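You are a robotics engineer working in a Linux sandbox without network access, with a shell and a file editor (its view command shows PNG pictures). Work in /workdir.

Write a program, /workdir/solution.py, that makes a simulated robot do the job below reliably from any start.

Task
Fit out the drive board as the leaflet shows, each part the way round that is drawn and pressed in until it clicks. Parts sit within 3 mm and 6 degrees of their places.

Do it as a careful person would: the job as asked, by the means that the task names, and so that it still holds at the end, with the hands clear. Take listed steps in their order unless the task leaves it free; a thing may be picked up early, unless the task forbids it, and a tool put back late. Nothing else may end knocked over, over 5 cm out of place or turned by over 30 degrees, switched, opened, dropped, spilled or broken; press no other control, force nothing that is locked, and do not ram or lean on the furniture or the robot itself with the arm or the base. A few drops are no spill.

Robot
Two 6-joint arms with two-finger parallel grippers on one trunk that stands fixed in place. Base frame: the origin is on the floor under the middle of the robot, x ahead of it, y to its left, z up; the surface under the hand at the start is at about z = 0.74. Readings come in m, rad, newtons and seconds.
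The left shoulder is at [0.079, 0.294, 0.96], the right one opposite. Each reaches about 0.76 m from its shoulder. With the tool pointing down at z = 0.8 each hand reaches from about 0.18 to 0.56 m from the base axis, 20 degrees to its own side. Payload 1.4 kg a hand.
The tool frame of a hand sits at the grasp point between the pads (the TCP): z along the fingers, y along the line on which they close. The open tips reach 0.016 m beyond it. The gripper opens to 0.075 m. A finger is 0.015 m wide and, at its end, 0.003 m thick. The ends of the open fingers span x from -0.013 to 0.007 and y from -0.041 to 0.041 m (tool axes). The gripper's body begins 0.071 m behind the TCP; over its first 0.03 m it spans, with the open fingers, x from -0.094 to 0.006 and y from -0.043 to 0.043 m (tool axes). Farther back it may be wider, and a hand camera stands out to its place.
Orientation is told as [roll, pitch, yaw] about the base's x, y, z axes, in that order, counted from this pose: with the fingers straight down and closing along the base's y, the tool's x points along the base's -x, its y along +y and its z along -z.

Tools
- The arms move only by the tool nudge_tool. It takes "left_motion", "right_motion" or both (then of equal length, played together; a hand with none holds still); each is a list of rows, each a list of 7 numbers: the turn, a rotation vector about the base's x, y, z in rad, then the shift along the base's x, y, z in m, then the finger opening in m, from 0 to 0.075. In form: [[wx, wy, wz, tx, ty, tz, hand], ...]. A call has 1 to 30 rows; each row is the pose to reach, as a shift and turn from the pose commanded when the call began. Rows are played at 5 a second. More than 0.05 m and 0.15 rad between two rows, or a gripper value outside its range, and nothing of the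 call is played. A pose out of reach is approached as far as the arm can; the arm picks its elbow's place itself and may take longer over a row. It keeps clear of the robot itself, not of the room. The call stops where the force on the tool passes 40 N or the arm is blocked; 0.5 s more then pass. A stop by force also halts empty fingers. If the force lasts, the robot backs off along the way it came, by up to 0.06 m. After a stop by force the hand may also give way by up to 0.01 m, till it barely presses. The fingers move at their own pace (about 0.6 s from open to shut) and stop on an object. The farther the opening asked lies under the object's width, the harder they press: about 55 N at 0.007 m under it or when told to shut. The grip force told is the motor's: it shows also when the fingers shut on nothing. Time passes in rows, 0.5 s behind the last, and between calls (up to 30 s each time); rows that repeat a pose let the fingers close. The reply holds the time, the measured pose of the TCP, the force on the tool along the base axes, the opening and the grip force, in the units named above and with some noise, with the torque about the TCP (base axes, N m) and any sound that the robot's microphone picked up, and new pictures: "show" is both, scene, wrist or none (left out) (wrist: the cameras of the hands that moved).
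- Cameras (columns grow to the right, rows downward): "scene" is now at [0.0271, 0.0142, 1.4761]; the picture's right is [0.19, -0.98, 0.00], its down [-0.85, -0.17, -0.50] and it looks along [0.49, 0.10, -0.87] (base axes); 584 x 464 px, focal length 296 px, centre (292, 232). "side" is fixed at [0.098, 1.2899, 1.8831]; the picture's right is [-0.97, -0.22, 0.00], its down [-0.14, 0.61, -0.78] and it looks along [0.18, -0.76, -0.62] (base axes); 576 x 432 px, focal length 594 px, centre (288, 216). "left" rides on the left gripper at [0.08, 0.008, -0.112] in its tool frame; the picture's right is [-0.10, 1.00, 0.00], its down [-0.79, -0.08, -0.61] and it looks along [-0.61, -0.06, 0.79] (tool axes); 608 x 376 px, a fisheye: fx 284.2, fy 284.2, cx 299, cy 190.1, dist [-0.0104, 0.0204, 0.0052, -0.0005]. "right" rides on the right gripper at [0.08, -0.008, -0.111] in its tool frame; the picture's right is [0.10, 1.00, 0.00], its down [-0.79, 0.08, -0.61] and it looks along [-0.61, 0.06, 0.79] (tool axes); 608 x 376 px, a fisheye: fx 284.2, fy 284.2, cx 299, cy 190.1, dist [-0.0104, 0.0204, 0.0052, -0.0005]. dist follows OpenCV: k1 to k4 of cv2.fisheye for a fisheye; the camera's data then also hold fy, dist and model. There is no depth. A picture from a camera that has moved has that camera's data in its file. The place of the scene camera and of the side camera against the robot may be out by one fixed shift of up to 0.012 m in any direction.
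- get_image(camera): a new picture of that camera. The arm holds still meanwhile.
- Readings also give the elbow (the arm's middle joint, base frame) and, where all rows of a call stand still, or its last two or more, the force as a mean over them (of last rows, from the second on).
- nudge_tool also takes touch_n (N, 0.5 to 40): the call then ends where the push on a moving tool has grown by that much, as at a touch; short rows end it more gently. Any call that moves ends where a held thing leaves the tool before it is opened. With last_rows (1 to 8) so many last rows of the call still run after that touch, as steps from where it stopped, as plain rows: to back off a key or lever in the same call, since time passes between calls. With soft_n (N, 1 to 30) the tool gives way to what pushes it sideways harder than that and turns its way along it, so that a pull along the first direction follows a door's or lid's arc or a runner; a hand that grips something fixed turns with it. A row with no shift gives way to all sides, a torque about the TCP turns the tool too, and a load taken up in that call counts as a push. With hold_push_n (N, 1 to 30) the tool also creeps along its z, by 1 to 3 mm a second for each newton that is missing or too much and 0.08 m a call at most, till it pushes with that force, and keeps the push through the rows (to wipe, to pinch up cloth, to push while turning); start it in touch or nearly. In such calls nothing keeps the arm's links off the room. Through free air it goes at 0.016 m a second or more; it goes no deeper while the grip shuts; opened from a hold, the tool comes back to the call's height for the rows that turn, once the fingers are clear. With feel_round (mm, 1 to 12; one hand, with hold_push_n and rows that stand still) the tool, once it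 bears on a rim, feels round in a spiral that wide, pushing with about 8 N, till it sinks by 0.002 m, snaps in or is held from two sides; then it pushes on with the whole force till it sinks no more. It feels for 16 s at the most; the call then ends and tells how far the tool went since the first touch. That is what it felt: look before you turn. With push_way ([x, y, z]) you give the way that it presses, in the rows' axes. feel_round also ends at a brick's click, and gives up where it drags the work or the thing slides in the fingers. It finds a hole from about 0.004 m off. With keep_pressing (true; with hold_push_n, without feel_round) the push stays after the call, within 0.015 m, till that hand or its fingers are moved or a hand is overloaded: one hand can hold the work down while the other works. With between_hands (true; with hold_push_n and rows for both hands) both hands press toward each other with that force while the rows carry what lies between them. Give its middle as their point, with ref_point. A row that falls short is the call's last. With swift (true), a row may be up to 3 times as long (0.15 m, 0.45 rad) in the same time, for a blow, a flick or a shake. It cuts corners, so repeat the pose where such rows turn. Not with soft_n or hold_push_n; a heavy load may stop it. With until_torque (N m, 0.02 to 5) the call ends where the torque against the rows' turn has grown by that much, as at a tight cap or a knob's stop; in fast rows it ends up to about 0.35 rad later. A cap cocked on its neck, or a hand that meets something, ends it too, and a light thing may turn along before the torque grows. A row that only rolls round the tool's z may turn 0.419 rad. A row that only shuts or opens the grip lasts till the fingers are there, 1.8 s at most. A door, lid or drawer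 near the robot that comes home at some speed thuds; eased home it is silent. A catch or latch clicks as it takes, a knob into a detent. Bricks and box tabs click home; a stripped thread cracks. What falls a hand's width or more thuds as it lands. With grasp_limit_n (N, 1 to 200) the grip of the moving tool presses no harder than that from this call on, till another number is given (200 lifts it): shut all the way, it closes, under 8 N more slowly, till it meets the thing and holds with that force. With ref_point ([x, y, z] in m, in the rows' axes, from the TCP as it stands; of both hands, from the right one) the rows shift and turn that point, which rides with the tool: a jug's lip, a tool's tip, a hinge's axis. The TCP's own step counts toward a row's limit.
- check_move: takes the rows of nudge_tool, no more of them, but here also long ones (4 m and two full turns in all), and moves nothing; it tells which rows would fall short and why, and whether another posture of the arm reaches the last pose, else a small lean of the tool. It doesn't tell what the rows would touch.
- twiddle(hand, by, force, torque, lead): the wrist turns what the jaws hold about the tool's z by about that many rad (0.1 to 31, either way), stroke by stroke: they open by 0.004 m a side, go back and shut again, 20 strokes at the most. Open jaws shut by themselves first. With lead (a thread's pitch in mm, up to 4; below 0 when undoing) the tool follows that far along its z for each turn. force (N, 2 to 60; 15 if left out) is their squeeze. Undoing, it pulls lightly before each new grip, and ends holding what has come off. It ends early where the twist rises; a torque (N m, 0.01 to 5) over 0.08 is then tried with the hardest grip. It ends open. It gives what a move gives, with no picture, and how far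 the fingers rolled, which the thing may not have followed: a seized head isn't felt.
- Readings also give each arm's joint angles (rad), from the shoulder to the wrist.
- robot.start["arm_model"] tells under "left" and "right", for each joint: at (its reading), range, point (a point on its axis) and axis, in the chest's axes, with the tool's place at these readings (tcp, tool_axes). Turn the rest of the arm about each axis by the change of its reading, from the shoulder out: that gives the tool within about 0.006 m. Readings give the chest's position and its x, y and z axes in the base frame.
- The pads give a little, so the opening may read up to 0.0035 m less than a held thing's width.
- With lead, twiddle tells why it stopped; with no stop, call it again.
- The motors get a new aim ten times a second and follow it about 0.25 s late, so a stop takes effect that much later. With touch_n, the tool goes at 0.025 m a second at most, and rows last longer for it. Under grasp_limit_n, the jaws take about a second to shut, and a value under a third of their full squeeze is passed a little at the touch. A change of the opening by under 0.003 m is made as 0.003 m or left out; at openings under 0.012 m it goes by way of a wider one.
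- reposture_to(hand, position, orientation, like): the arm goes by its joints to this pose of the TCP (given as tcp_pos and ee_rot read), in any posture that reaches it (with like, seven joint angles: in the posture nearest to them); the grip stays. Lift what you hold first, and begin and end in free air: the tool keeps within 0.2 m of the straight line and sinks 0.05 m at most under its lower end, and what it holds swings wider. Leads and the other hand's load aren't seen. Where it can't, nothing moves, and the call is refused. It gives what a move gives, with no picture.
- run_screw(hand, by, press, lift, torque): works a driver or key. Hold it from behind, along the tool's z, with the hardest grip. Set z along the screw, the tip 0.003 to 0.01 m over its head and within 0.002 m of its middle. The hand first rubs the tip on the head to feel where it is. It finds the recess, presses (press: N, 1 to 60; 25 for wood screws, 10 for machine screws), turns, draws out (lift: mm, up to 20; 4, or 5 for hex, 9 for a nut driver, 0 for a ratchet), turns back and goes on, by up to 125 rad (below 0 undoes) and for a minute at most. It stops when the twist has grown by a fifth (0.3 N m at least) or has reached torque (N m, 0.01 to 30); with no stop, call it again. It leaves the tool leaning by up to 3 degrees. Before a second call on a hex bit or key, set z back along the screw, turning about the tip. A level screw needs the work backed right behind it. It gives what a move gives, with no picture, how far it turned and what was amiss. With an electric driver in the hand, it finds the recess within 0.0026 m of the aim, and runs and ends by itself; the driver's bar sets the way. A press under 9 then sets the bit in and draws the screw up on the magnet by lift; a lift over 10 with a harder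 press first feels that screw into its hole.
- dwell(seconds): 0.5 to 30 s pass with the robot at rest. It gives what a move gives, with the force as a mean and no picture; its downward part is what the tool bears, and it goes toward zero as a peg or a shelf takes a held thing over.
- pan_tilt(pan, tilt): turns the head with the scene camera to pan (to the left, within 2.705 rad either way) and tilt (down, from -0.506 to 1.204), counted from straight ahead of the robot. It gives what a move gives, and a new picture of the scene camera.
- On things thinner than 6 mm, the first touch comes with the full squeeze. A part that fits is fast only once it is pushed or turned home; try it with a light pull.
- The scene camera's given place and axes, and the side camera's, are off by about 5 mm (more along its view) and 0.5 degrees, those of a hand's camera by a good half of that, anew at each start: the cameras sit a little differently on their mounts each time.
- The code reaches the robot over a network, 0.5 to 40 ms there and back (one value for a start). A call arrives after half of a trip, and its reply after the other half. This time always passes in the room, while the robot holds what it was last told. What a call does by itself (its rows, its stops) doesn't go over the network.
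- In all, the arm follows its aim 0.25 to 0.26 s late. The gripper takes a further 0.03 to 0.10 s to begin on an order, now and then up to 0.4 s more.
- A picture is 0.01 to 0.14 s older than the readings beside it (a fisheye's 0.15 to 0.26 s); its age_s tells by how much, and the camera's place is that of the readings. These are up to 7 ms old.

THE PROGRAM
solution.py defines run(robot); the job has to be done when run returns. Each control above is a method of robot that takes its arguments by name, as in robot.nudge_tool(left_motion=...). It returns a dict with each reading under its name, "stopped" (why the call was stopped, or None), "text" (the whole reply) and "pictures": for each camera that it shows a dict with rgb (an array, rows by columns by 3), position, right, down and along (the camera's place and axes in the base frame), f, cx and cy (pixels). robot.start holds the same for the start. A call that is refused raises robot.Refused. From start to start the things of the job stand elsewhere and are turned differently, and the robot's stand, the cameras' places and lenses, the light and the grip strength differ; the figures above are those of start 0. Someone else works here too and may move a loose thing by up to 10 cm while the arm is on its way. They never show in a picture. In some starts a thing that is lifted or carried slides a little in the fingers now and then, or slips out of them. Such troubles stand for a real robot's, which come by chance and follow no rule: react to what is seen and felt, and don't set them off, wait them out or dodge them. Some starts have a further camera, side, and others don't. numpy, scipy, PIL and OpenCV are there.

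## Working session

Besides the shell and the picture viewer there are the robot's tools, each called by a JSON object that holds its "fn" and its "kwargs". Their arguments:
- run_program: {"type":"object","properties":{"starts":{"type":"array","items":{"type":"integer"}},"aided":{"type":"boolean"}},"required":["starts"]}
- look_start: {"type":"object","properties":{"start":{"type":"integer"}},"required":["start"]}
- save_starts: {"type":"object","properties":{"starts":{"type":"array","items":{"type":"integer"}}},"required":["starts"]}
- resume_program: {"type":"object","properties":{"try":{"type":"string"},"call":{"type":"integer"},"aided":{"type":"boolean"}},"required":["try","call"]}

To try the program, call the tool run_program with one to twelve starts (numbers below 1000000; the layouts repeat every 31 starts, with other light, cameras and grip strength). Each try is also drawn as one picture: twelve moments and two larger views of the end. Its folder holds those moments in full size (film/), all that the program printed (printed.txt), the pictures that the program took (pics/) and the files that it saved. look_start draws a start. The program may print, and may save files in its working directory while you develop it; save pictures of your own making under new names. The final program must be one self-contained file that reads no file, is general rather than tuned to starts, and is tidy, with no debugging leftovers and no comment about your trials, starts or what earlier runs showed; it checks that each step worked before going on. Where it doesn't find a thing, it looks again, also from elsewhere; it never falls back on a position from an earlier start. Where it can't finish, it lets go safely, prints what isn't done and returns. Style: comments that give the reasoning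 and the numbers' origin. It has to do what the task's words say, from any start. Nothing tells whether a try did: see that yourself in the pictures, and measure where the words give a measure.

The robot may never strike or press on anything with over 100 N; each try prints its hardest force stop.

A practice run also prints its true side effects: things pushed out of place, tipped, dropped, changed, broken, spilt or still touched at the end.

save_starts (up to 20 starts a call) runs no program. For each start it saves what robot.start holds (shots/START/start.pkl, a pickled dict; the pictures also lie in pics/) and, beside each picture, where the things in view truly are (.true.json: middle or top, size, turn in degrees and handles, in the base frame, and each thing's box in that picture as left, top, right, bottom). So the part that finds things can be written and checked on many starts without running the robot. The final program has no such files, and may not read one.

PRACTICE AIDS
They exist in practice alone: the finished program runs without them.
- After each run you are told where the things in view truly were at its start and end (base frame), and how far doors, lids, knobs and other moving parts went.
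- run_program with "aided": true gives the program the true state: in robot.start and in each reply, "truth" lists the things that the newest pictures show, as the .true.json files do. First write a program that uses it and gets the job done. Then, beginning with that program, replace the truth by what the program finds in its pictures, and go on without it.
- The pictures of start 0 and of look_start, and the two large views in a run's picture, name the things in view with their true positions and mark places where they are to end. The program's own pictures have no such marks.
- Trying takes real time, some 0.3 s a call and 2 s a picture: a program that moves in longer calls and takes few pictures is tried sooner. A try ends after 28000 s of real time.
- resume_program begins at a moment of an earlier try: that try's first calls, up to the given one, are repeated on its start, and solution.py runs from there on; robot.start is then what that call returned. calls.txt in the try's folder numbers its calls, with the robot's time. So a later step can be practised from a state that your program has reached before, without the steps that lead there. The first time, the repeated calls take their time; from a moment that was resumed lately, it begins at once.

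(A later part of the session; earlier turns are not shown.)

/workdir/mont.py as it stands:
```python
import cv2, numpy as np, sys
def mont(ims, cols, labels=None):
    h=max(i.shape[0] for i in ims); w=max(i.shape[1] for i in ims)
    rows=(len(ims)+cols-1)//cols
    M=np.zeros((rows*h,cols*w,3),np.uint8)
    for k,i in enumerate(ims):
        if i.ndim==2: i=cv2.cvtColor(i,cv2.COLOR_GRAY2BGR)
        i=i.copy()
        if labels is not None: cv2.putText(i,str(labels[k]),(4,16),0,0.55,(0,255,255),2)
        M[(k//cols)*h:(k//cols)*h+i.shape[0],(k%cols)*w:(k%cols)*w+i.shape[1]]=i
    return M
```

```bash
cd /workdir && cat src/i_job.py src/j_run.py
```

```text
# ---------------------------------------------------------------- the job

# Where parts may be set down: between the board and the bench's front edge, in the board's frame.
STAGE = np.array([(-0.215, -0.3, 0), (0, -0.3, 0), (0, 0.27, 0), (-0.215, 0.27, 0)])
# Looks of the left hand, mirrored for the right one: the point in the board's frame, then the arguments of from_side.
FIRST_LOOKS = [((-0.16, 0.22), 20, 25, 0.3), ((0.07, 0.17), -15, 25, 0.3), ((-0.13, 0.03), 0, 25, 0.3), ((-0.02, 0.06), -85, 35, 0.27)]
FURTHER_LOOKS = [((0.13, 0.05), -70, 30, 0.24), ((0.1, 0.24), 0, 20, 0.24), ((-0.17, 0.08), -60, 20, 0.24),
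                 ((-0.08, 0.27), -30, 20, 0.24), ((0, 0.05), 0, 10, 0.24), ((-0.1, 0.2), -110, 30, 0.24)]
# The steps of force (N) in each attempt. Push fits take 6 to 30 N, but a part that won't go mostly sits on the rim,
# so only the last attempt uses it all.
CLICK_FORCES = [(15, 21, 25), (15, 21, 25), (15, 21, 26, 30)]
MOST_STROKES = 14


class Job:
    def __init__(self, robot):
        self.robot, self.bench = robot, Bench()
        self.arms = [Arm(robot, name) for name in SIDES]
        self.arms[0].other, self.arms[1].other = self.arms[::-1]
        self.dislikes = {}  # for each kind, what its holds cost extra after they failed, by arm and hold
        self.tried = None  # the kind, arm and hold that are being tried
        self.strokes = 0

    # ------------------------------------------------------------ looking

    def park(self, arm):
        if gap(arm.T, parking(arm.side))[0] > 0.04:
            travel(arm, parking(arm.side), self.bench.relief())

    def face(self, arm, point, wish):
        """Turn a hand's camera on a patch of the bench."""
        patch = point + 0.025 * np.array([(x, y, 0.2) for x in (-1, 0, 1) for y in (-1, 0, 1)])
        relief = self.bench.relief()
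        travel(arm, viewpoint(arm, patch, wish, relief, self.bench.scene(), [arm.other.T]), relief, WIDEST)

    def on_bench(self, arm, x, y):
        return carry(self.bench.board, (x, arm.side * y, -BOARD_HEIGHT))

    def survey(self):
        """Find the board with the head's camera, and all else with the hands' cameras, which learn their errors on it."""
        bench = self.bench
        for arm in self.arms:
            self.park(arm)
        overview = View(self.robot.pan_tilt(pan=0.0, tilt=1.0)["pictures"]["scene"])
        bench.find_board(overview)
        bench.find_leaflets(overview)
        for arm in self.arms:
            views = []
            for place, heading, slope, distance in FIRST_LOOKS:
                self.face(arm, self.on_bench(arm, *place), from_side(arm.side * heading, slope, distance))
                views.append(arm.picture())
                bench.balance(views[-1])
            self.park(arm)
            arm.fit_mount(views)
            for k in (2, 3, 1, 0):
                arm.local = np.zeros(6)
                arm.place(views[k])
                bench.balance(views[k])
                if not arm.errors.sights:
                    bench.aim_at_board(views[k])
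                bench.locate_camera(arm, views[k], reaches=(10, 6, 3, 2))
                gain = bench.balance(views[k])
                arm.gain = gain if arm.gain is None else arm.gain
            arm.local = np.zeros(6)
            bench.views += views
        bench.review()

    def look(self, arm):
        """A picture from a hand. The board in it tells where the hand truly is."""
        view, other = arm.picture(), arm.other
        view.hand += [(shape, inverse(view.T) @ T) for shape, T in whole_hand(other.T, other.opening)]
        bare = list(view.hand)
        view.hand += [(a.load.kind.shape, inverse(view.T) @ a.load_pose) for a in self.arms if a.load]
        self.bench.balance(view)
        view.placed = self.bench.locate_camera(arm, view, reaches=(8, 4, 2)) is not None
        view.hand = bare
        return view

    def seek(self, kinds):
        """Look round the places of things that have moved, then all over the bench, till those kinds are complete."""
        bench, looks = self.bench, []
        for thing in [t for t in bench.things if not t.sure]:
            arm = min(self.arms, key=lambda a: np.linalg.norm(shoulder(a.side) - thing.middle))
            looks += [(arm, np.r_[thing.middle[:2], BENCH], arm.side * heading, 20, 0.26) for heading in (0, -70)]
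        first = len(looks)
        for group in (FURTHER_LOOKS[:1], FURTHER_LOOKS[1:]):
            looks += [(arm, self.on_bench(arm, *place), arm.side * heading, *more) for arm in self.arms for place, heading, *more in group]
        for count, (arm, point, *side) in enumerate(looks, 1):
            self.park(arm.other)
            self.face(arm, point, from_side(*side))
            bench.views.append(self.look(arm))
            if count >= first:
                bench.review()
                if not any(map(bench.lacks, kinds)):
                    return
        raise Trouble("not in sight: " + ", ".join(kind.name for kind in kinds if bench.lacks(kind)))

    def refit(self, arm, thing):
        """Fit a thing that is at rest in a new picture. Without the board in view, it gives the hand's height."""
        view, others = self.look(arm), self.bench.scene(thing)
        prior = stiffness((0.6, 0.6, 5), (4, 4, 0.8 if view.placed else 3))
        fit = fit_part([view], thing.kind, thing.T, prior, others, (8, 4, 2))
        score = agreement([view], thing.kind, fit.T, others)
        self.bench.views = [view]
        if score < PRESENT:
            thing.sure = False
            raise Trouble(f"the {thing.kind.name} isn't where it was")
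        rise = 0 if view.placed else (carry(fit.T, thing.kind.middle) - thing.middle)[2]
        arm.local[5] -= rise
        thing.T = fit.T
        thing.check_way_round([view], others)
        thing.T = shifted(thing.T, -rise * EZ)
        return score

    def find_load(self, arm, slips=()):
        """Measure how a part sits in the jaws, starting from the known hold and from the likeliest of some slips.

        That takes both hands' cameras: the holding hand's own one judges depth too poorly.
        """
        views = [self.look(arm), self.look(arm.other)]
        kind, others, tool = arm.load.kind, self.bench.scene(), arm.T
        starts = sorted((tool @ slip @ inverse(arm.hold) for slip in slips), key=lambda T: -agreement(views, kind, T, others))
        # Between the pads it slides and turns about the line on which they close, and it rocks a little.
        prior = stiffness((3, 4, 2), (2.5, 0.6, 2.5), tool)
        fits = [fit_part(views, kind, T, prior, others, (6, 3, 2)).T for T in [arm.load_pose] + starts[:4]]
        scores = np.array([agreement(views, kind, T, others) for T in fits])
        scores[0] += 0.03  # a slip has to be clearly better
        if scores.max() > PRESENT:
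            arm.hold = inverse(fits[scores.argmax()]) @ tool
        return scores.max()

    # ------------------------------------------------------------ handling

    def take(self, thing, pick, aside):
        """Come down on a part with two looks on the way, grasp it and lift it."""
        arm, hold, relief = pick.arm, pick.hold, self.bench.relief(thing)
        plays = [play for play in (0.014, 0.01) if relief.room(carry(thing.T @ hold, hand_points(pick.span + play)[0]), 3) > MM]
        self.tried = thing.kind, arm, pick.number
        self.park(arm.other)
        travel(arm, shifted(thing.T @ hold, HOVER * EZ), self.bench.relief(), pick.span + max(plays, default=0.007))
        for height, step in ((0.012, 0.015), (0, 0.008)):
            planned = thing.T
            self.refit(arm, thing)
            distance, angle = gap(planned @ hold, thing.T @ hold)
            if distance > 0.008 or angle > 10 * DEG:
                raise Trouble(f"the {thing.kind.name} lies otherwise than it seemed")
            arm.go(shifted(thing.T @ hold, height * EZ), step, within=0.01 if height else 0.001)
        self.grasp(arm, thing, thing.T, pick.number, pick.span)
        self.bench.take(thing)
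        if aside or pick.span != holds_of(thing.kind).width[pick.number]:
            arm.meant = None
        arm.go(shifted(arm.T, 0.036 * EZ), step=0.01)

    def grasp(self, arm, thing, T, number, span):
        """Shut the jaws on a part at pose T. They centre it and mostly turn it square; the pads give by up to 3.5 mm."""
        holds, opened = holds_of(thing.kind), arm.jaws
        hold, width = holds.T[number], holds.width[number]
        arm.wait(3, jaws=0)
        if not width - 4 * MM < arm.opening < span + 1.5 * MM:
            arm.wait(3, jaws=max(opened, arm.opening + 0.006))
            thing.sure = False
            raise Trouble(f"the {arm.name} hand didn't get the {thing.kind.name} as meant")
        H, square = inverse(T) @ arm.T, arm.opening < width + 1.5 * MM
        if square:
            H = turned(H, np.cross(H[:3, 1], hold[:3, 1]), thing.kind.middle)
        arm.load, arm.width, arm.meant = thing, width if square else round(arm.opening + MM, 3), number
        arm.hold = shifted(H, H[:3, 1] * ((hold - H)[:3, 3] @ H[:3, 1]))

    def let_go(self, arm, T):
        thing, arm.load = arm.load, None
        thing.T = T
        self.bench.things.append(thing)
        arm.wait(3, jaws=arm.opening + 0.008)
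        arm.go(shifted(arm.T, HOVER * EZ), step=0.012)
        return thing

    def set_down(self, arm, T):
        self.park(arm.other)
        travel(arm, shifted(T, 0.02 * EZ) @ arm.hold, self.bench.relief())
        self.look(arm)
        arm.go(T @ arm.hold, step=0.008, within=0.001)
        self.refit(arm, self.let_go(arm, settled(arm.load.kind, arm.load_pose)))

    def hand_over(self, giver, number, meeting):
        """The other hand comes up along its fingers, guided by its own camera, and shuts before this one opens."""
        taker, thing, relief = giver.other, giver.load, self.bench.relief()
        hold, width = holds_of(thing.kind).T[number], holds_of(thing.kind).width[number]
        self.tried = thing.kind, taker, number
        self.park(taker)
        travel(giver, meeting @ giver.hold, relief)
        travel(taker, giver.load_pose @ hold @ STANDOFF, relief, width + PASSING_PLAY)
        self.find_load(giver, SLIPS)
        holds = holds_of(thing.kind)
        if holds.passing_costs(giver.hold, giver.width, -MM)[holds.takers == number] == np.inf:
            raise Trouble(f"the {thing.kind.name} has slid in the {giver.name} hand")
        try:
            for back, within in ((0.028, 0.01), (0, 0.001), (0, 0.001)):
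                view = self.look(taker)
                prior = stiffness(1.2, 2 if view.placed else 4)
                seen = fit_part([view], thing.kind, giver.load_pose, prior, self.bench.scene(), (10, 6, 3, 2)).T
                target = seen @ hold @ pose(p=-back * EZ)
                if gap(taker.T, target)[0] > 1.2 * MM:
                    taker.go(target, step=0.012, within=within)
            self.grasp(taker, thing, seen, number, width)
            giver.load, thing.sure = None, True
            giver.wait(3, jaws=giver.width + PASSING_PLAY)
        finally:
            empty = taker if giver.load else giver
            empty.back_off(-0.07 * empty.T[:3, 2])
        self.park(giver)

    def post_watcher(self, arm, T):
        """Set the idle hand where its camera sees the held part at pose T across the other camera's line of sight."""
        tool, points = T @ arm.hold, carry(T, surface_points(arm.load.kind.shape.solids, 9))
        sight = unit((tool @ arm.mount)[:3, 3] - points.mean(0))

        def wish(offsets):
            ways = unit(offsets)
            return np.linalg.norm(offsets, axis=1) / 0.08 + 4 * (ways @ sight) ** 2 + 3 * np.abs(ways[:, 2] - 0.55)

        relief, scene = self.bench.relief(), self.bench.scene() + whole_hand(tool, arm.opening)
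        # The robot keeps its arms apart by their commands, and the command of a press lies well beyond the part.
        rivals = [tool, shifted(tool, HOVER * EZ), arm.bearing(shifted(tool, -0.01 * EZ), inverse(arm.hold)[:3, 3], 25)]
        try:
            travel(arm.other, viewpoint(arm.other, points, wish, relief, scene, rivals), relief, WIDEST)
        except Trouble:
            return False
        return True

    def line_up(self, arm, goal, watched):
        """Bring the held part to a pose from above, in steps, with a look after each."""
        for count, height in enumerate((0.006, 0, 0, 0)):
            arm.go(shifted(goal, height * EZ) @ arm.hold, step=0.01, within=0.003 if height else 0.0006)
            if watched and count < 2:
                self.find_load(arm)
            else:
                self.look(arm)
            miss = twist_between(arm.load_pose, goal)
            if not height and np.linalg.norm(miss[3:5]) < 0.7 * MM and np.linalg.norm(miss[:3]) < 1.5 * DEG:
                break

    def plug(self, arm, seat, goal):
        """Line the part up over its socket, press it in till it clicks, and check that it stays there."""
        kind, mouth = arm.load.kind, shifted(goal, EZ * seat.depth)
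        self.tried = kind, arm, arm.meant
        self.park(arm.other)
        travel(arm, shifted(mouth, 0.025 * EZ) @ arm.hold, self.bench.relief())
        watched = self.post_watcher(arm, mouth)
        for forces in CLICK_FORCES:
            if watched:
                self.find_load(arm, SLIPS)
            self.line_up(arm, shifted(mouth, 2.5 * MM * EZ), watched)
            arm.clicked = arm.hindered = False
            arm.play(between(arm.aim, shifted(arm.aim, EZ * (goal[2, 3] + 5 * MM - arm.load_pose[2, 3])), 0.004))
            arm.press(goal @ arm.hold, inverse(arm.hold)[:3, 3], forces)
            if arm.clicked:
                thing = self.let_go(arm, goal)
                thing.seat = seat
                self.refit(arm, thing)
                return
            arm.back_off(EZ * (seat.depth + 0.008), 0.008)
            if arm.hindered:
                self.park(arm.other)
                watched = False
        raise Trouble(f"the {kind.name} didn't click in")

    def slide(self, thing, stroke):
        """Come down with the shut finger tips on or behind a part, and move it along the bench."""
        arm, tip, before = stroke.arm, lowest_tips(stroke.axes[None])[0], thing.middle
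        self.strokes += 1
        self.park(arm.other)
        travel(arm, tips_at(stroke.axes[None], stroke.way[0] + 0.03 * EZ)[0], self.bench.relief(), 0)
        self.refit(arm, thing)
        tools = tips_at(stroke.axes[None], stroke.way + (thing.middle - before) * [1, 1, 0])
        arm.go(shifted(tools[0], 5 * MM * EZ), step=0.008, within=0.001)
        aims = [arm.bearing(arm.reading_for(T), tip, stroke.force) for T in tools]
        thing.T, thing.sure, self.bench.views = shifted(thing.T, stroke.shift), False, []
        arm.play(between(arm.aim, aims[0], 0.004) + aims[:1])
        if not arm.reply["stopped"]:
            arm.play(aims[1:] + aims[-1:])
        arm.back_off(0.03 * EZ + 4 * MM * unit((shoulder(arm.side) - arm.T[:3, 3]) * [1, 1, 0]), 0.008)

    # ------------------------------------------------------------ deciding

    def plan(self, thing, relief=None):
        """The plan for a part and the first free seat of its kind."""
        bench, kind = self.bench, thing.kind
        seat = next(seat for seat in SEATS if seat.kind is kind and not bench.is_filled(seat))
        relief = relief or bench.relief(thing)
        dislike = self.dislikes.setdefault(kind, np.zeros((2, len(holds_of(kind).T))))
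        return Plan(self.arms, seat, bench.board, relief, relief.free_spots(carry(bench.board, STAGE), 4), dislike)

    def carry_on(self, arm):
        """Plug the held part in, pass it to the other hand or set it down, whichever is the cheapest way on."""
        plan, cost, goal, takers = self.plan(arm.load), np.inf, None, []
        if arm.meant is not None:
            cost, goal = plan.seat_pose(arm)
            takers = plan.takers(arm) if cost > PASSING + 0.5 else []
        stage_cost, stage = plan.stage_pose(arm) if min([cost] + [c for c, _ in takers]) > REGRASP + 2 else (np.inf, None)
        for taker_cost, number in takers:
            if taker_cost < min(cost, stage_cost):
                meeting = meeting_pose(arm, plan.holds.T[number], plan.relief)
                if meeting is not None:
                    return self.hand_over(arm, number, meeting)
        if min(cost, stage_cost) == np.inf:
            raise Trouble(f"there is no place for the {arm.load.kind.name}")
        if cost <= stage_cost:
            return self.plug(arm, plan.seat, goal)
        return self.set_down(arm, stage)

    def fetch(self, things, aside):
        """Take the handiest of some parts. If none can be taken, make room or slide one nearer."""
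        pick, thing = min(((self.plan(t).pick(t.T, aside), t) for t in things), key=lambda pair: pair[0].cost)
        if pick.cost < np.inf:
            self.take(thing, pick, aside)
        elif not any(self.get_at(t, aside) for t in things) and not any(self.get_at(t, True) for t in self.neighbours(thing)):
            raise Trouble(f"the {thing.kind.name} is out of reach")

    def neighbours(self, thing):
        others = [t for t in self.bench.loose() if t is not thing and t.kind is not CARD]
        apart = {t: np.linalg.norm(t.middle - thing.middle) for t in others}
        return sorted((t for t in others if apart[t] < 0.16), key=apart.get)

    def get_at(self, thing, aside):
        """Make one move toward a part that can't be grasped: clear a neighbour away, or slide it. Tells if there is one."""
        bench = self.bench
        movable = {t: pick for t in self.neighbours(thing) if (pick := self.plan(t).pick(t.T, True)).cost < np.inf}
        if thing.kind is not CARD and self.plan(thing).pick(thing.T, aside).cost < np.inf:
            return False
        hindering = [t for t in movable if self.plan(thing, bench.relief(thing, t)).pick(thing.T, aside).cost < np.inf]
        stroke = Stroke(np.inf)
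        if not hindering and thing.kind is not CARD and self.strokes < MOST_STROKES:
            stroke = plan_stroke(self.arms, thing, bench.relief(thing))
            if movable and stroke.cost > 15 and plan_stroke(self.arms, thing, bench.relief(thing, *movable)).cost < stroke.cost - 5:
                hindering = list(movable)
        if hindering:
            self.take(hindering[0], movable[hindering[0]], True)
        elif stroke.cost < np.inf:
            self.slide(thing, stroke)
        return bool(hindering) or stroke.cost < np.inf

    def will_be_awkward(self, thing):
        """Whether a part beyond the board's middle is much harder to take once the earlier steps are done."""
        bench, place = self.bench, [seat.kind for seat in SEATS].index(thing.kind)
        if place == 0 or carry(inverse(bench.board), thing.middle)[0] < 0:
            return False
        gone = [t for t in bench.loose() if t.kind in [seat.kind for seat in SEATS[:place]]]
        later = bench.relief(thing, *gone, seated=SEATS[:place])
        cost = self.plan(thing, later).pick(thing.T, False).cost
        return cost == np.inf or cost > self.plan(thing).pick(thing.T, False).cost + REGRASP

    def tidy(self):
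        """The move that is due before any new part is taken. Tells whether there was one."""
        holder = next((arm for arm in self.arms if arm.load), None)
        unsure = [t.kind for t in self.bench.things if not t.sure]
        if holder:
            self.carry_on(holder)
        elif unsure:
            self.seek(unsure)
        return bool(holder or unsure)

    def complete_survey(self):
        missing = [kind for kind in WANTED if kind.grips and self.bench.lacks(kind)]
        if missing:
            self.seek(missing)
        return True

    def gather(self):
        """Bring forward what the card and the drivers would shut off behind the board."""
        if self.tidy():
            return False
        awkward = [t for t in self.bench.loose() if self.will_be_awkward(t)]
        if awkward:
            self.fetch(awkward, True)
        return not awkward

    def fill(self, seat):
        if self.tidy():
            return False
        if self.bench.is_filled(seat):
            return True
        things = [t for t in self.bench.loose() if t.kind is seat.kind]
        if things:
            self.fetch(things, False)
        else:
            self.seek([seat.kind])
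        return False

    def recover(self):
        """After a trouble: note a part that has fallen, and think less of holds like the one that was tried."""
        for arm in self.arms:
            if arm.load:
                arm.wait(2)
            if arm.has_lost_load:
                thing, arm.load = arm.load, None
                thing.T, thing.sure = settled(thing.kind, arm.load_pose), False
                self.bench.things.append(thing)
                self.bench.views, self.tried = [], None
        if self.tried:
            (kind, arm, number), self.tried = self.tried, None
            axes = holds_of(kind).T[:, :3, :3]
            self.dislikes[kind][self.arms.index(arm)] += 0.6 * ((axes * axes[number]).sum((1, 2)) > 1 + 2 * np.cos(20 * DEG))

    def persist(self, task, patience):
        """Make a task's moves till it says that it is done, through so many troubles. Tells whether it is."""
        for _ in range(40):
            try:
                self.tried = None
                if task():
                    return True
            except (Trouble, self.robot.Refused) as trouble:
                print("Trying again:", trouble)
                self.recover()
                patience -= 1
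                if patience == 0:
                    break
        return False

    def withdraw(self):
        """Set down whatever is still held and take both hands away."""
        holder = next((arm for arm in self.arms if arm.load), None)
        if holder:
            holder.meant = None
            self.carry_on(holder)
            return False
        self.arms.reverse()
        for arm in self.arms:
            self.park(arm)
        return True

    def work(self):
        self.survey()
        self.persist(self.complete_survey, 1)
        self.persist(self.gather, 4)
        for step in STEPS:
            if not all([self.persist(functools.partial(self.fill, seat), 10) for seat in step]):
                break


def run(robot):
    job = Job(robot)
    try:
        job.work()
    except (Trouble, robot.Refused) as trouble:
        print("Giving up:", trouble)
    job.persist(job.withdraw, 4)
    undone = [f"{seat.kind.name} ({seat.name})" for seat in SEATS if not job.bench.is_filled(seat)]
    print("Not done: " + ", ".join(undone) if undone else "All parts are in and have clicked.")
```

```bash
cd /workdir && cat rec.py dbg.py dev.py t26.py fk.sh; ls; ls tries 2>/dev/null | head -30; df -h . | tail -1
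```

```text
import pickle,time
LOG=[]; STREAM=open('log.pkl','wb'); TIME_CAP=[1700]
class Cut(BaseException): pass
def keep(e):
    pickle.dump(e,STREAM); STREAM.flush()
    LOG.append(e if e[0]=='note' else (e[0],None,{k:v for k,v in e[2].items() if k not in('pictures','truth')}))
def note(*a): keep(('note',a))
class Recorder:
    def __init__(s,r): s.r=r; s.Refused=r.Refused; s.start=r.start; keep(('start',{},r.start))
    def __getattr__(s,n):
        f=getattr(s.r,n)
        def g(**k):
            d=f(**k); d['cpu']=time.process_time(); keep((n,k,d))
            if d['time_s']>TIME_CAP[0]: raise Cut()
            return d
        return g
def dump(): STREAM.close()
import traceback
U=np.array([DEG]*3+[MM]*3)
np.set_printoptions(precision=1,suppress=True,linewidth=220)
VERB=[0]
def say(level,*a):
    if level<=VERB[0]: print(*a)
    note('say',' '.join(map(str,a)),level)
def desc(t): return f"lean {np.arccos(np.clip(-t[2,2],-1,1))/DEG:.0f} az {np.arctan2(t[1,2],t[0,2])/DEG:.0f} close {np.round(t[:3,1],1)} at {np.round(t[:3,3]*1000)}"
def wrap(cls,name):
    def deco(f):
        old=getattr(cls,name); setattr(cls,name,lambda *a,**k:f(old,*a,**k))
    return deco
def now(s): return f"t{s.arms[0].reply['time_s']:.0f}"
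def logview(s,arm,view,tag=''):
    note('look',tag,arm.name,view.T,arm.mount,view.rgb.mean((0,1))/view.raw.mean((0,1)),arm.load and (arm.load.kind.name,arm.load_pose),s.bench.board,[(t.kind.name,t.T) for t in s.bench.things],arm.other.T,arm.other.load and (arm.other.load.kind.name,arm.other.load_pose),view.at)
@wrap(Arm,'picture')
def _(old,arm):
    v=old(arm); v.at=len(LOG)-1; v.arm=arm
    while LOG[v.at][0]=='note': v.at-=1
    return v
@wrap(Job,'survey')
def _(old,s):
    rv=Bench.review
    def first(b):
        for v in b.views: logview(s,v.arm,v,'survey')
        Bench.review=rv
        if not globals().get('NO_REVIEW'): rv(b)
    Bench.review=first; old(s)
@wrap(Bench,'search')
def _(old,b,kind,hints):
    r=old(b,kind,hints); n=b.lacks(kind); say(2,'  search',kind.name,n,[round(float(a),2) for a,*_ in r],[np.round(carry(T,kind.middle)*1000) for a,T,_ in r[:n]]); return r
@wrap(Job,'look')
def _(old,s,arm):
    T0=arm.T; view=old(s,arm); logview(s,arm,view)
    say(3,f"  {now(s)} look {arm.name[0]} cam {twist_between(T0,arm.T)/U if view.placed else None}"); return view
@wrap(Job,'find_load')
def _(old,s,arm,slips=()):
    watched=True; H0=arm.hold; r=old(s,arm,slips); note('held',arm.name,watched,arm.load.kind.name,arm.T,H0,arm.hold,r)
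    say(2 if arm.hold is not H0 else 3,f"  {now(s)} held{'2' if watched else '1'} {twist_between(arm.T@inverse(H0),arm.load_pose)/U} {r:.2f} w{arm.opening*1000:.1f}"); return r
@wrap(Job,'refit')
def _(old,s,arm,thing):
    T=thing.T; sc=old(s,arm,thing); say(2,f'  {now(s)} refit {twist_between(T,thing.T)/U} {sc:.2f} local {arm.local/U}'); note('part',thing.kind.name,thing.T); return sc
@wrap(Job,'grasp')
def _(old,s,arm,thing,T,number,span):
    try: old(s,arm,thing,T,number,span)
    finally: say(1,f"{now(s)} grasp {arm.name} {desc(arm.T)} w {span*1000:.1f}/{arm.opening*1000:.1f}")
@wrap(Job,'take')
def _(old,s,thing,pick,aside): say(1,f"{now(s)} take {thing.kind.name} {pick.arm.name} cost {pick.cost:.1f} {'aside' if aside else ''} at {np.round(thing.middle*1000)}"); old(s,thing,pick,aside)
@wrap(Job,'set_down')
def _(old,s,arm,T): say(1,f"{now(s)} stage {desc(T@arm.hold)}"); old(s,arm,T)
@wrap(Job,'hand_over')
def _(old,s,arm,*a): say(1,f"{now(s)} pass"); old(s,arm,*a)
@wrap(Job,'slide')
def _(old,s,thing,k): say(0,f"{now(s)} slide {thing.kind.name} at {np.round(thing.middle[:2]*1000)} {k.arm.name} F{k.force} {desc(pose(k.axes,k.way[0]))} by {np.round(k.shift[:2]*1000)}"); old(s,thing,k)
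@wrap(Job,'seek')
def _(old,s,kinds): say(0,f"{now(s)} seek {[k.name for k in kinds]}"); old(s,kinds)
@wrap(Job,'post_watcher')
def _(old,s,arm,T):
    r=old(s,arm,T); say(1 if r else 0,f"  watcher {r} eye {np.round(((arm.other.T@arm.other.mount)-T)[:3,3]*1000)} {desc(arm.other.T)}"); return r
@wrap(Job,'plug')
def _(old,s,arm,seat,goal):
    s.goal=goal; say(1,f"{now(s)} plug {seat.name} {arm.name} {desc(goal@arm.hold)}"); old(s,arm,seat,goal)
@wrap(Job,'line_up')
def _(old,s,arm,goal,*a):
    n=len(LOG); r=old(s,arm,goal,*a); say(1,f"  lined {twist_between(goal,arm.load_pose)/U} looks {sum(e[0]=='note' and e[1][0]=='look' for e in LOG[n:])}"); return r
@wrap(Job,'let_go')
def _(old,s,arm,T):
    say(2,f"  let go at {twist_between(T,arm.load_pose)/U}")
    return old(s,arm,T)
@wrap(Job,'recover')
def _(old,s):
    say(1,f"{now(s)} TROUBLE {traceback.format_exc()[-200:]}"); old(s)
@wrap(Arm,'press')
def _(old,arm,home,point,forces):
    n=len(LOG); H=arm.reading_for(home); z0=twist_between(H,arm.reading)/U; old(arm,home,point,forces); txt=f'  press {arm.clicked} from {z0}'
    for e in LOG[n:]:
        if e[0]=='nudge_tool':
            d=e[2]; T=pose(Rotation.from_euler("xyz",d[arm.name+"_ee_rot"]).as_matrix()@DOWN,d[arm.name+'_tcp_pos'])
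            txt+=f"\n     {twist_between(H,T)/U} F{np.array(d[arm.name+'_wrist_force'])} {d.get('heard') or ''} {d['stopped'] or ''}"
    say(2,txt)
    if not arm.clicked: say(0,f"t{arm.reply['time_s']:.0f} no click {arm.load.kind.name}")
@wrap(Arm,'play')
def _(old,arm,*a,**k):
    old(arm,*a,**k); d=arm.reply
    if 'out of reach' in d['text']: say(0 if 'meet' in d['text'] else 1,f"  !! t{d['time_s']:.0f} {arm.name} {d['text'][d['text'].index('out of reach')+44:][:60]}")
    if d['stopped'] or (d.get('heard') and 'snap' not in str(d['heard'])): say(0,f"  !! t{d['time_s']:.0f} {arm.name} {str(d['stopped'])[:90]} heard {d.get('heard')}")
real_run=run
def run(robot):
    try: real_run(Recorder(robot))
    except Cut: print('CUT')
    except Exception: print(traceback.format_exc()[-900:])
    finally: dump(); print(f'cpu {time.process_time():.0f}')
import os
os.environ['OMP_NUM_THREADS']=os.environ['OPENBLAS_NUM_THREADS']='1'
import glob,pickle,time,sys
for _f in sorted(glob.glob('/workdir/src/*.py')): exec(compile(open(_f).read(),_f,'exec'))
from mont import mont
from truths import truth
np.set_printoptions(precision=2,suppress=True,linewidth=200)
def load(n,name='log.pkl'): return pickle.load(open(glob.glob(f'/workdir/runs/{n:03d}_*/{name}')[0],'rb'))
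def pic(d): return list(d['pictures'].values())[0]
def overlay(view,items,others=(),f=3,box=None,pad=14,gamma=.75):
    im=(255*(np.clip(view.rgb,0,255)/255)**gamma).astype(np.uint8)[...,::-1]
    Es=[Edges(view,s,T,others,2) for s,T in items]
    if box is None:
        uv=np.vstack([view.project(carry(T,s.corners)) for s,T in items]); box=(*(uv.min(0)-pad),*(uv.max(0)+pad))
    x0,y0,x1,y1=[int(v) for v in np.clip(box,0,[im.shape[1]-8,im.shape[0]-8,im.shape[1],im.shape[0]])]
    x1=max(x1,x0+8); y1=max(y1,y0+8)
    if f>20: f=f/max(x1-x0,y1-y0)
    im=cv2.resize(np.ascontiguousarray(im[y0:y1,x0:x1]),None,fx=f,fy=f,interpolation=cv2.INTER_CUBIC)
    for E,(s,T) in zip(Es,items):
        if not len(E.uv): continue
        w=E.match(T,1.)[1]
        for u,a in zip(E.uv,w):
            q=((u-[x0,y0]+.5)*f-.5)
            cv2.circle(im,(int(q[0]*8),int(q[1]*8)),8,(255,255,0) if a>.3 else (255,0,255),-1,cv2.LINE_AA,3)
    return im
R0=np.diag([-1.,1,-1])
def tool(d,h): return pose(Rotation.from_euler('xyz',d[h+'_ee_rot']).as_matrix()@R0,d[h+'_tcp_pos'])
def start(s): return pickle.load(open(f'/workdir/shots/{s}/start.pkl','rb'))
MOUNT0={'left':pose(Rotation.from_matrix([[-0.0975, -0.7867, -0.6096], [0.9952, -0.077, -0.0599], [0.0002, -0.6125, 0.7905]]).as_matrix(),[.0801,.00785,-.1111]),'right':pose(Rotation.from_matrix([[0.0974, -0.7868, -0.6095], [0.9952, 0.0771, 0.0595], [0.0002, -0.6124, 0.7905]]).as_matrix(),[.0801,-.00785,-.1107])}
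def mount_of(ds,h):
    vs=[View(d['pictures'][h],MOUNT0[h]) for d in ds]
    f=fit_edges(vs,both_fingers(.075),np.eye(4),stiffness(.05,3),(),(12,6,3))
    return inverse(f.T)@MOUNT0[h]
def hview(d,h,M,T=None):
    v=View(d['pictures'][h],T); v.hand=seen_hand(inverse(M),d[h+'_width']); return v
@functools.lru_cache(1)
def loads(n,s,name='log.pkl'):
    f=open(f'/workdir/runs/{n:03d}_start{s}/{name}','rb'); L=[pickle.load(f)]
    if isinstance(L[0],list): return L[0]
    while True:
        try: L.append(pickle.load(f))
        except Exception: return L
KINDS={k.name:k for k in (TRAY,HOLDER,CARD,RED,PURPLE,BLUE,GREEN,YELLOW,JUMPER,RELAY,STAND)}
U=np.array([DEG]*3+[MM]*3)
def looks(n,s,t0=0,t1=1e9):
    L=loads(n,s); out=[]
    for i,e in enumerate(L):
        if e[0]=='note' and e[1][0]=='look':
            _,tag,h,T,M,gain,held,B,*more=e[1]; d=L[more[3]][2] if len(more)>3 else next(x for x in L[i::-1] if x[0]!='note')[2]
            if not t0<=d['time_s']<=t1: continue
            v=View(d['pictures'][h],T,gain); v.hand=seen_hand(inverse(M),d[h+'_width']); v.tag,v.h,v.held,v.B,v.d,v.M,v.i=tag,h,held,B,d,M,i; out.append(v)
            v.t=d['time_s']
            if more:
                v.things=[(KINDS[n],T) for n,T in more[0]]; v.scene=[(BOARD,B)]+[(k.shape,T) for k,T in v.things]; v.other,v.other_held=more[1:3]; v.hand+=[(sh,inverse(v.T)@P) for sh,P in whole_hand(v.other,d[('left' if h=='right' else 'right')+'_width'])]
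    return out
def says(n,s,t0=0,t1=1e9,level=2):
    t=0
    for e in loads(n,s):
        if e[0]!='note': t=e[2].get('time_s',t)
        elif e[1][0]=='say' and t0<=t<=t1 and (len(e[1])<3 or e[1][2]<=level): print(e[1][1][:700])
def trace(n,s,word,t0,t1,h,near):
    for e in loads(n,s):
        if e[0]=='nudge_tool' and t0<=e[2]['time_s']<=t1:
            d=e[2]; ts=[t for t in d.get('truth',[]) if word in t['name']]
            t=min(ts,key=lambda t:np.linalg.norm(np.array(t['centre'])[:2]-near)) if ts else None
            print(round(d['time_s'],1),len(e[1].get(h+'_motion',[])),'P' if d['pictures'] else ' ',np.round(np.array(d[h+'_tcp_pos'])*1000,1),np.round(np.array(d[h+'_ee_rot'])/DEG,1),d[h+'_wrist_force'],d[h+'_width'],t and (t['centre'],t['yaw'],t['tilt']),d.get('heard') or '')
def true_of(v,kind,T,s):
    """True middle (in the program's frame) and tilt of the thing nearest to pose T."""
    from t5 import TRUE
    Bt=pose(p=(*TRUE[s%31],.768)); F=v.B@inverse(Bt); c=carry(T,kind.middle)
    ts=[t for t in v.d.get('truth',[]) if t['name'].split()[-1]==kind.name.split()[-1]]
    if not ts: return None
    t=min(ts,key=lambda t:np.linalg.norm(carry(F,t['centre'])-c))
    return carry(F,t['centre']),t['tilt'],t['yaw']
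from dev import *
from t5 import TRUE
def heldtrace(n,s,t0,t1):
    for v in looks(n,s,t0,t1):
        if t0<=v.t<=t1:
            h=v.held or v.other_held
            if not h: continue
            k=KINDS[h[0]]; tr=true_of(v,k,h[1],s); c=carry(h[1],k.middle)
            if tr: print(f"{v.t:.0f} {v.h[0]}{'*' if v.held else ' '} true in board {np.round((carry(inverse(v.B),tr[0]))/MM,0)} yaw {tr[2]} tilt {tr[1]} est-true {np.round((c-tr[0])/MM,1)} esttilt {np.arccos(min(1,h[1][2,2]))/DEG:.0f}")
def crops(n,s,times,size=300,r=.04):
    vs=looks(n,s,min(times)-5,max(times)+5); out=[]
    for t in times:
        v=min(vs,key=lambda v:abs(v.t-t)); h=v.held or v.other_held; k=KINDS[h[0]]; p=carry(h[1],k.middle); uv=v.project(p); q=r*284/np.linalg.norm(v.T[:3,3]-p)
        im=overlay(v,[(k.shape,h[1])],v.scene,size,(*(uv-q),*(uv+q))); cv2.putText(im,f'{v.t:.0f}{v.h[0]}',(3,14),0,.5,(0,255,255)); out.append(im)
    return out
if __name__=='__main__':
    a=sys.argv[1:]; heldtrace(*map(int,a))

def brief(n,s,t0,t1,level=2):
    t=0
    for e in loads(n,s):
        if e[0]!='note': t=e[2].get('time_s',t)
        elif e[1][0]=='say' and t0<=t<=t1 and e[1][2]<=level and 'search' not in e[1][1]:
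            m=e[1][1]; print(m.split()[0]+' TROUBLE '+m.strip().split('\n')[-1][-60:] if 'TROUBLE' in m else m.split('\n')[0][:170])
#!/bin/sh
# fk.sh "layout opts" "layout opts"
cd /workdir; cat src/*.py rec.py dbg.py | sed 's/^VERB=\[0\]/VERB=[1]/' > /tmp/fakesol.py
i=0; for a in "$@"; do i=$((i+1)); echo "$a"; done | xargs -P2 -I{} sh -c 'timeout 1500 python3 -u fake.py {} > "/tmp/f_$(echo {} | tr -d " =.").txt" 2>&1'
for a in "$@"; do echo "== $a"; grep -E "FAKE|Trying|Giving|Not done|Error|slide|seek|no click|watcher False|aside|stage|File" "/tmp/f_$(echo $a | tr -d " =.").txt" | cut -c1-150 | head -${N:-22}; done
__pycache__
board.pkl
board2.pkl
build.sh
dbg.py
dev.py
ep
ex1.py
ex2.py
ex3.py
ex4.py
ex5.py
ex6.py
ex7.py
ex8.py
fake.py
fitboard.py
fitfing.py
fitparts.py
fk.sh
kin0.py
lg.py
mont.py
pics
rec.py
runs
sfm.pkl
sfm.py
shots
solution.py
src
src_v1
src_v2
src_v3
src_v4
start0
sweep.py
t.py
t1.py
t10.py
t11.py
t12.py
t13.py
t14.py
t15.py
t16.py
t17.py
t18.py
t19.py
t2.py
t20.py
t21.py
t22.py
t23.py
t24.py
t25.py
t26.py
t27.py
t28.py
t29.py
t3.py
t30.py
t31.py
t32.py
t33.py
t34.py
t35.py
t36.py
t37.py
t38.py
t39.py
t4.py
t40.py
t41.py
t42.py
t43.py
t44.py
t45.py
t46.py
t47.py
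t48.py
t49.py
t5.py
t6.py
t7.py
t8.py
t9.py
truths.py
v
/dev/vda        252G  8.1G   74G  10% /
```

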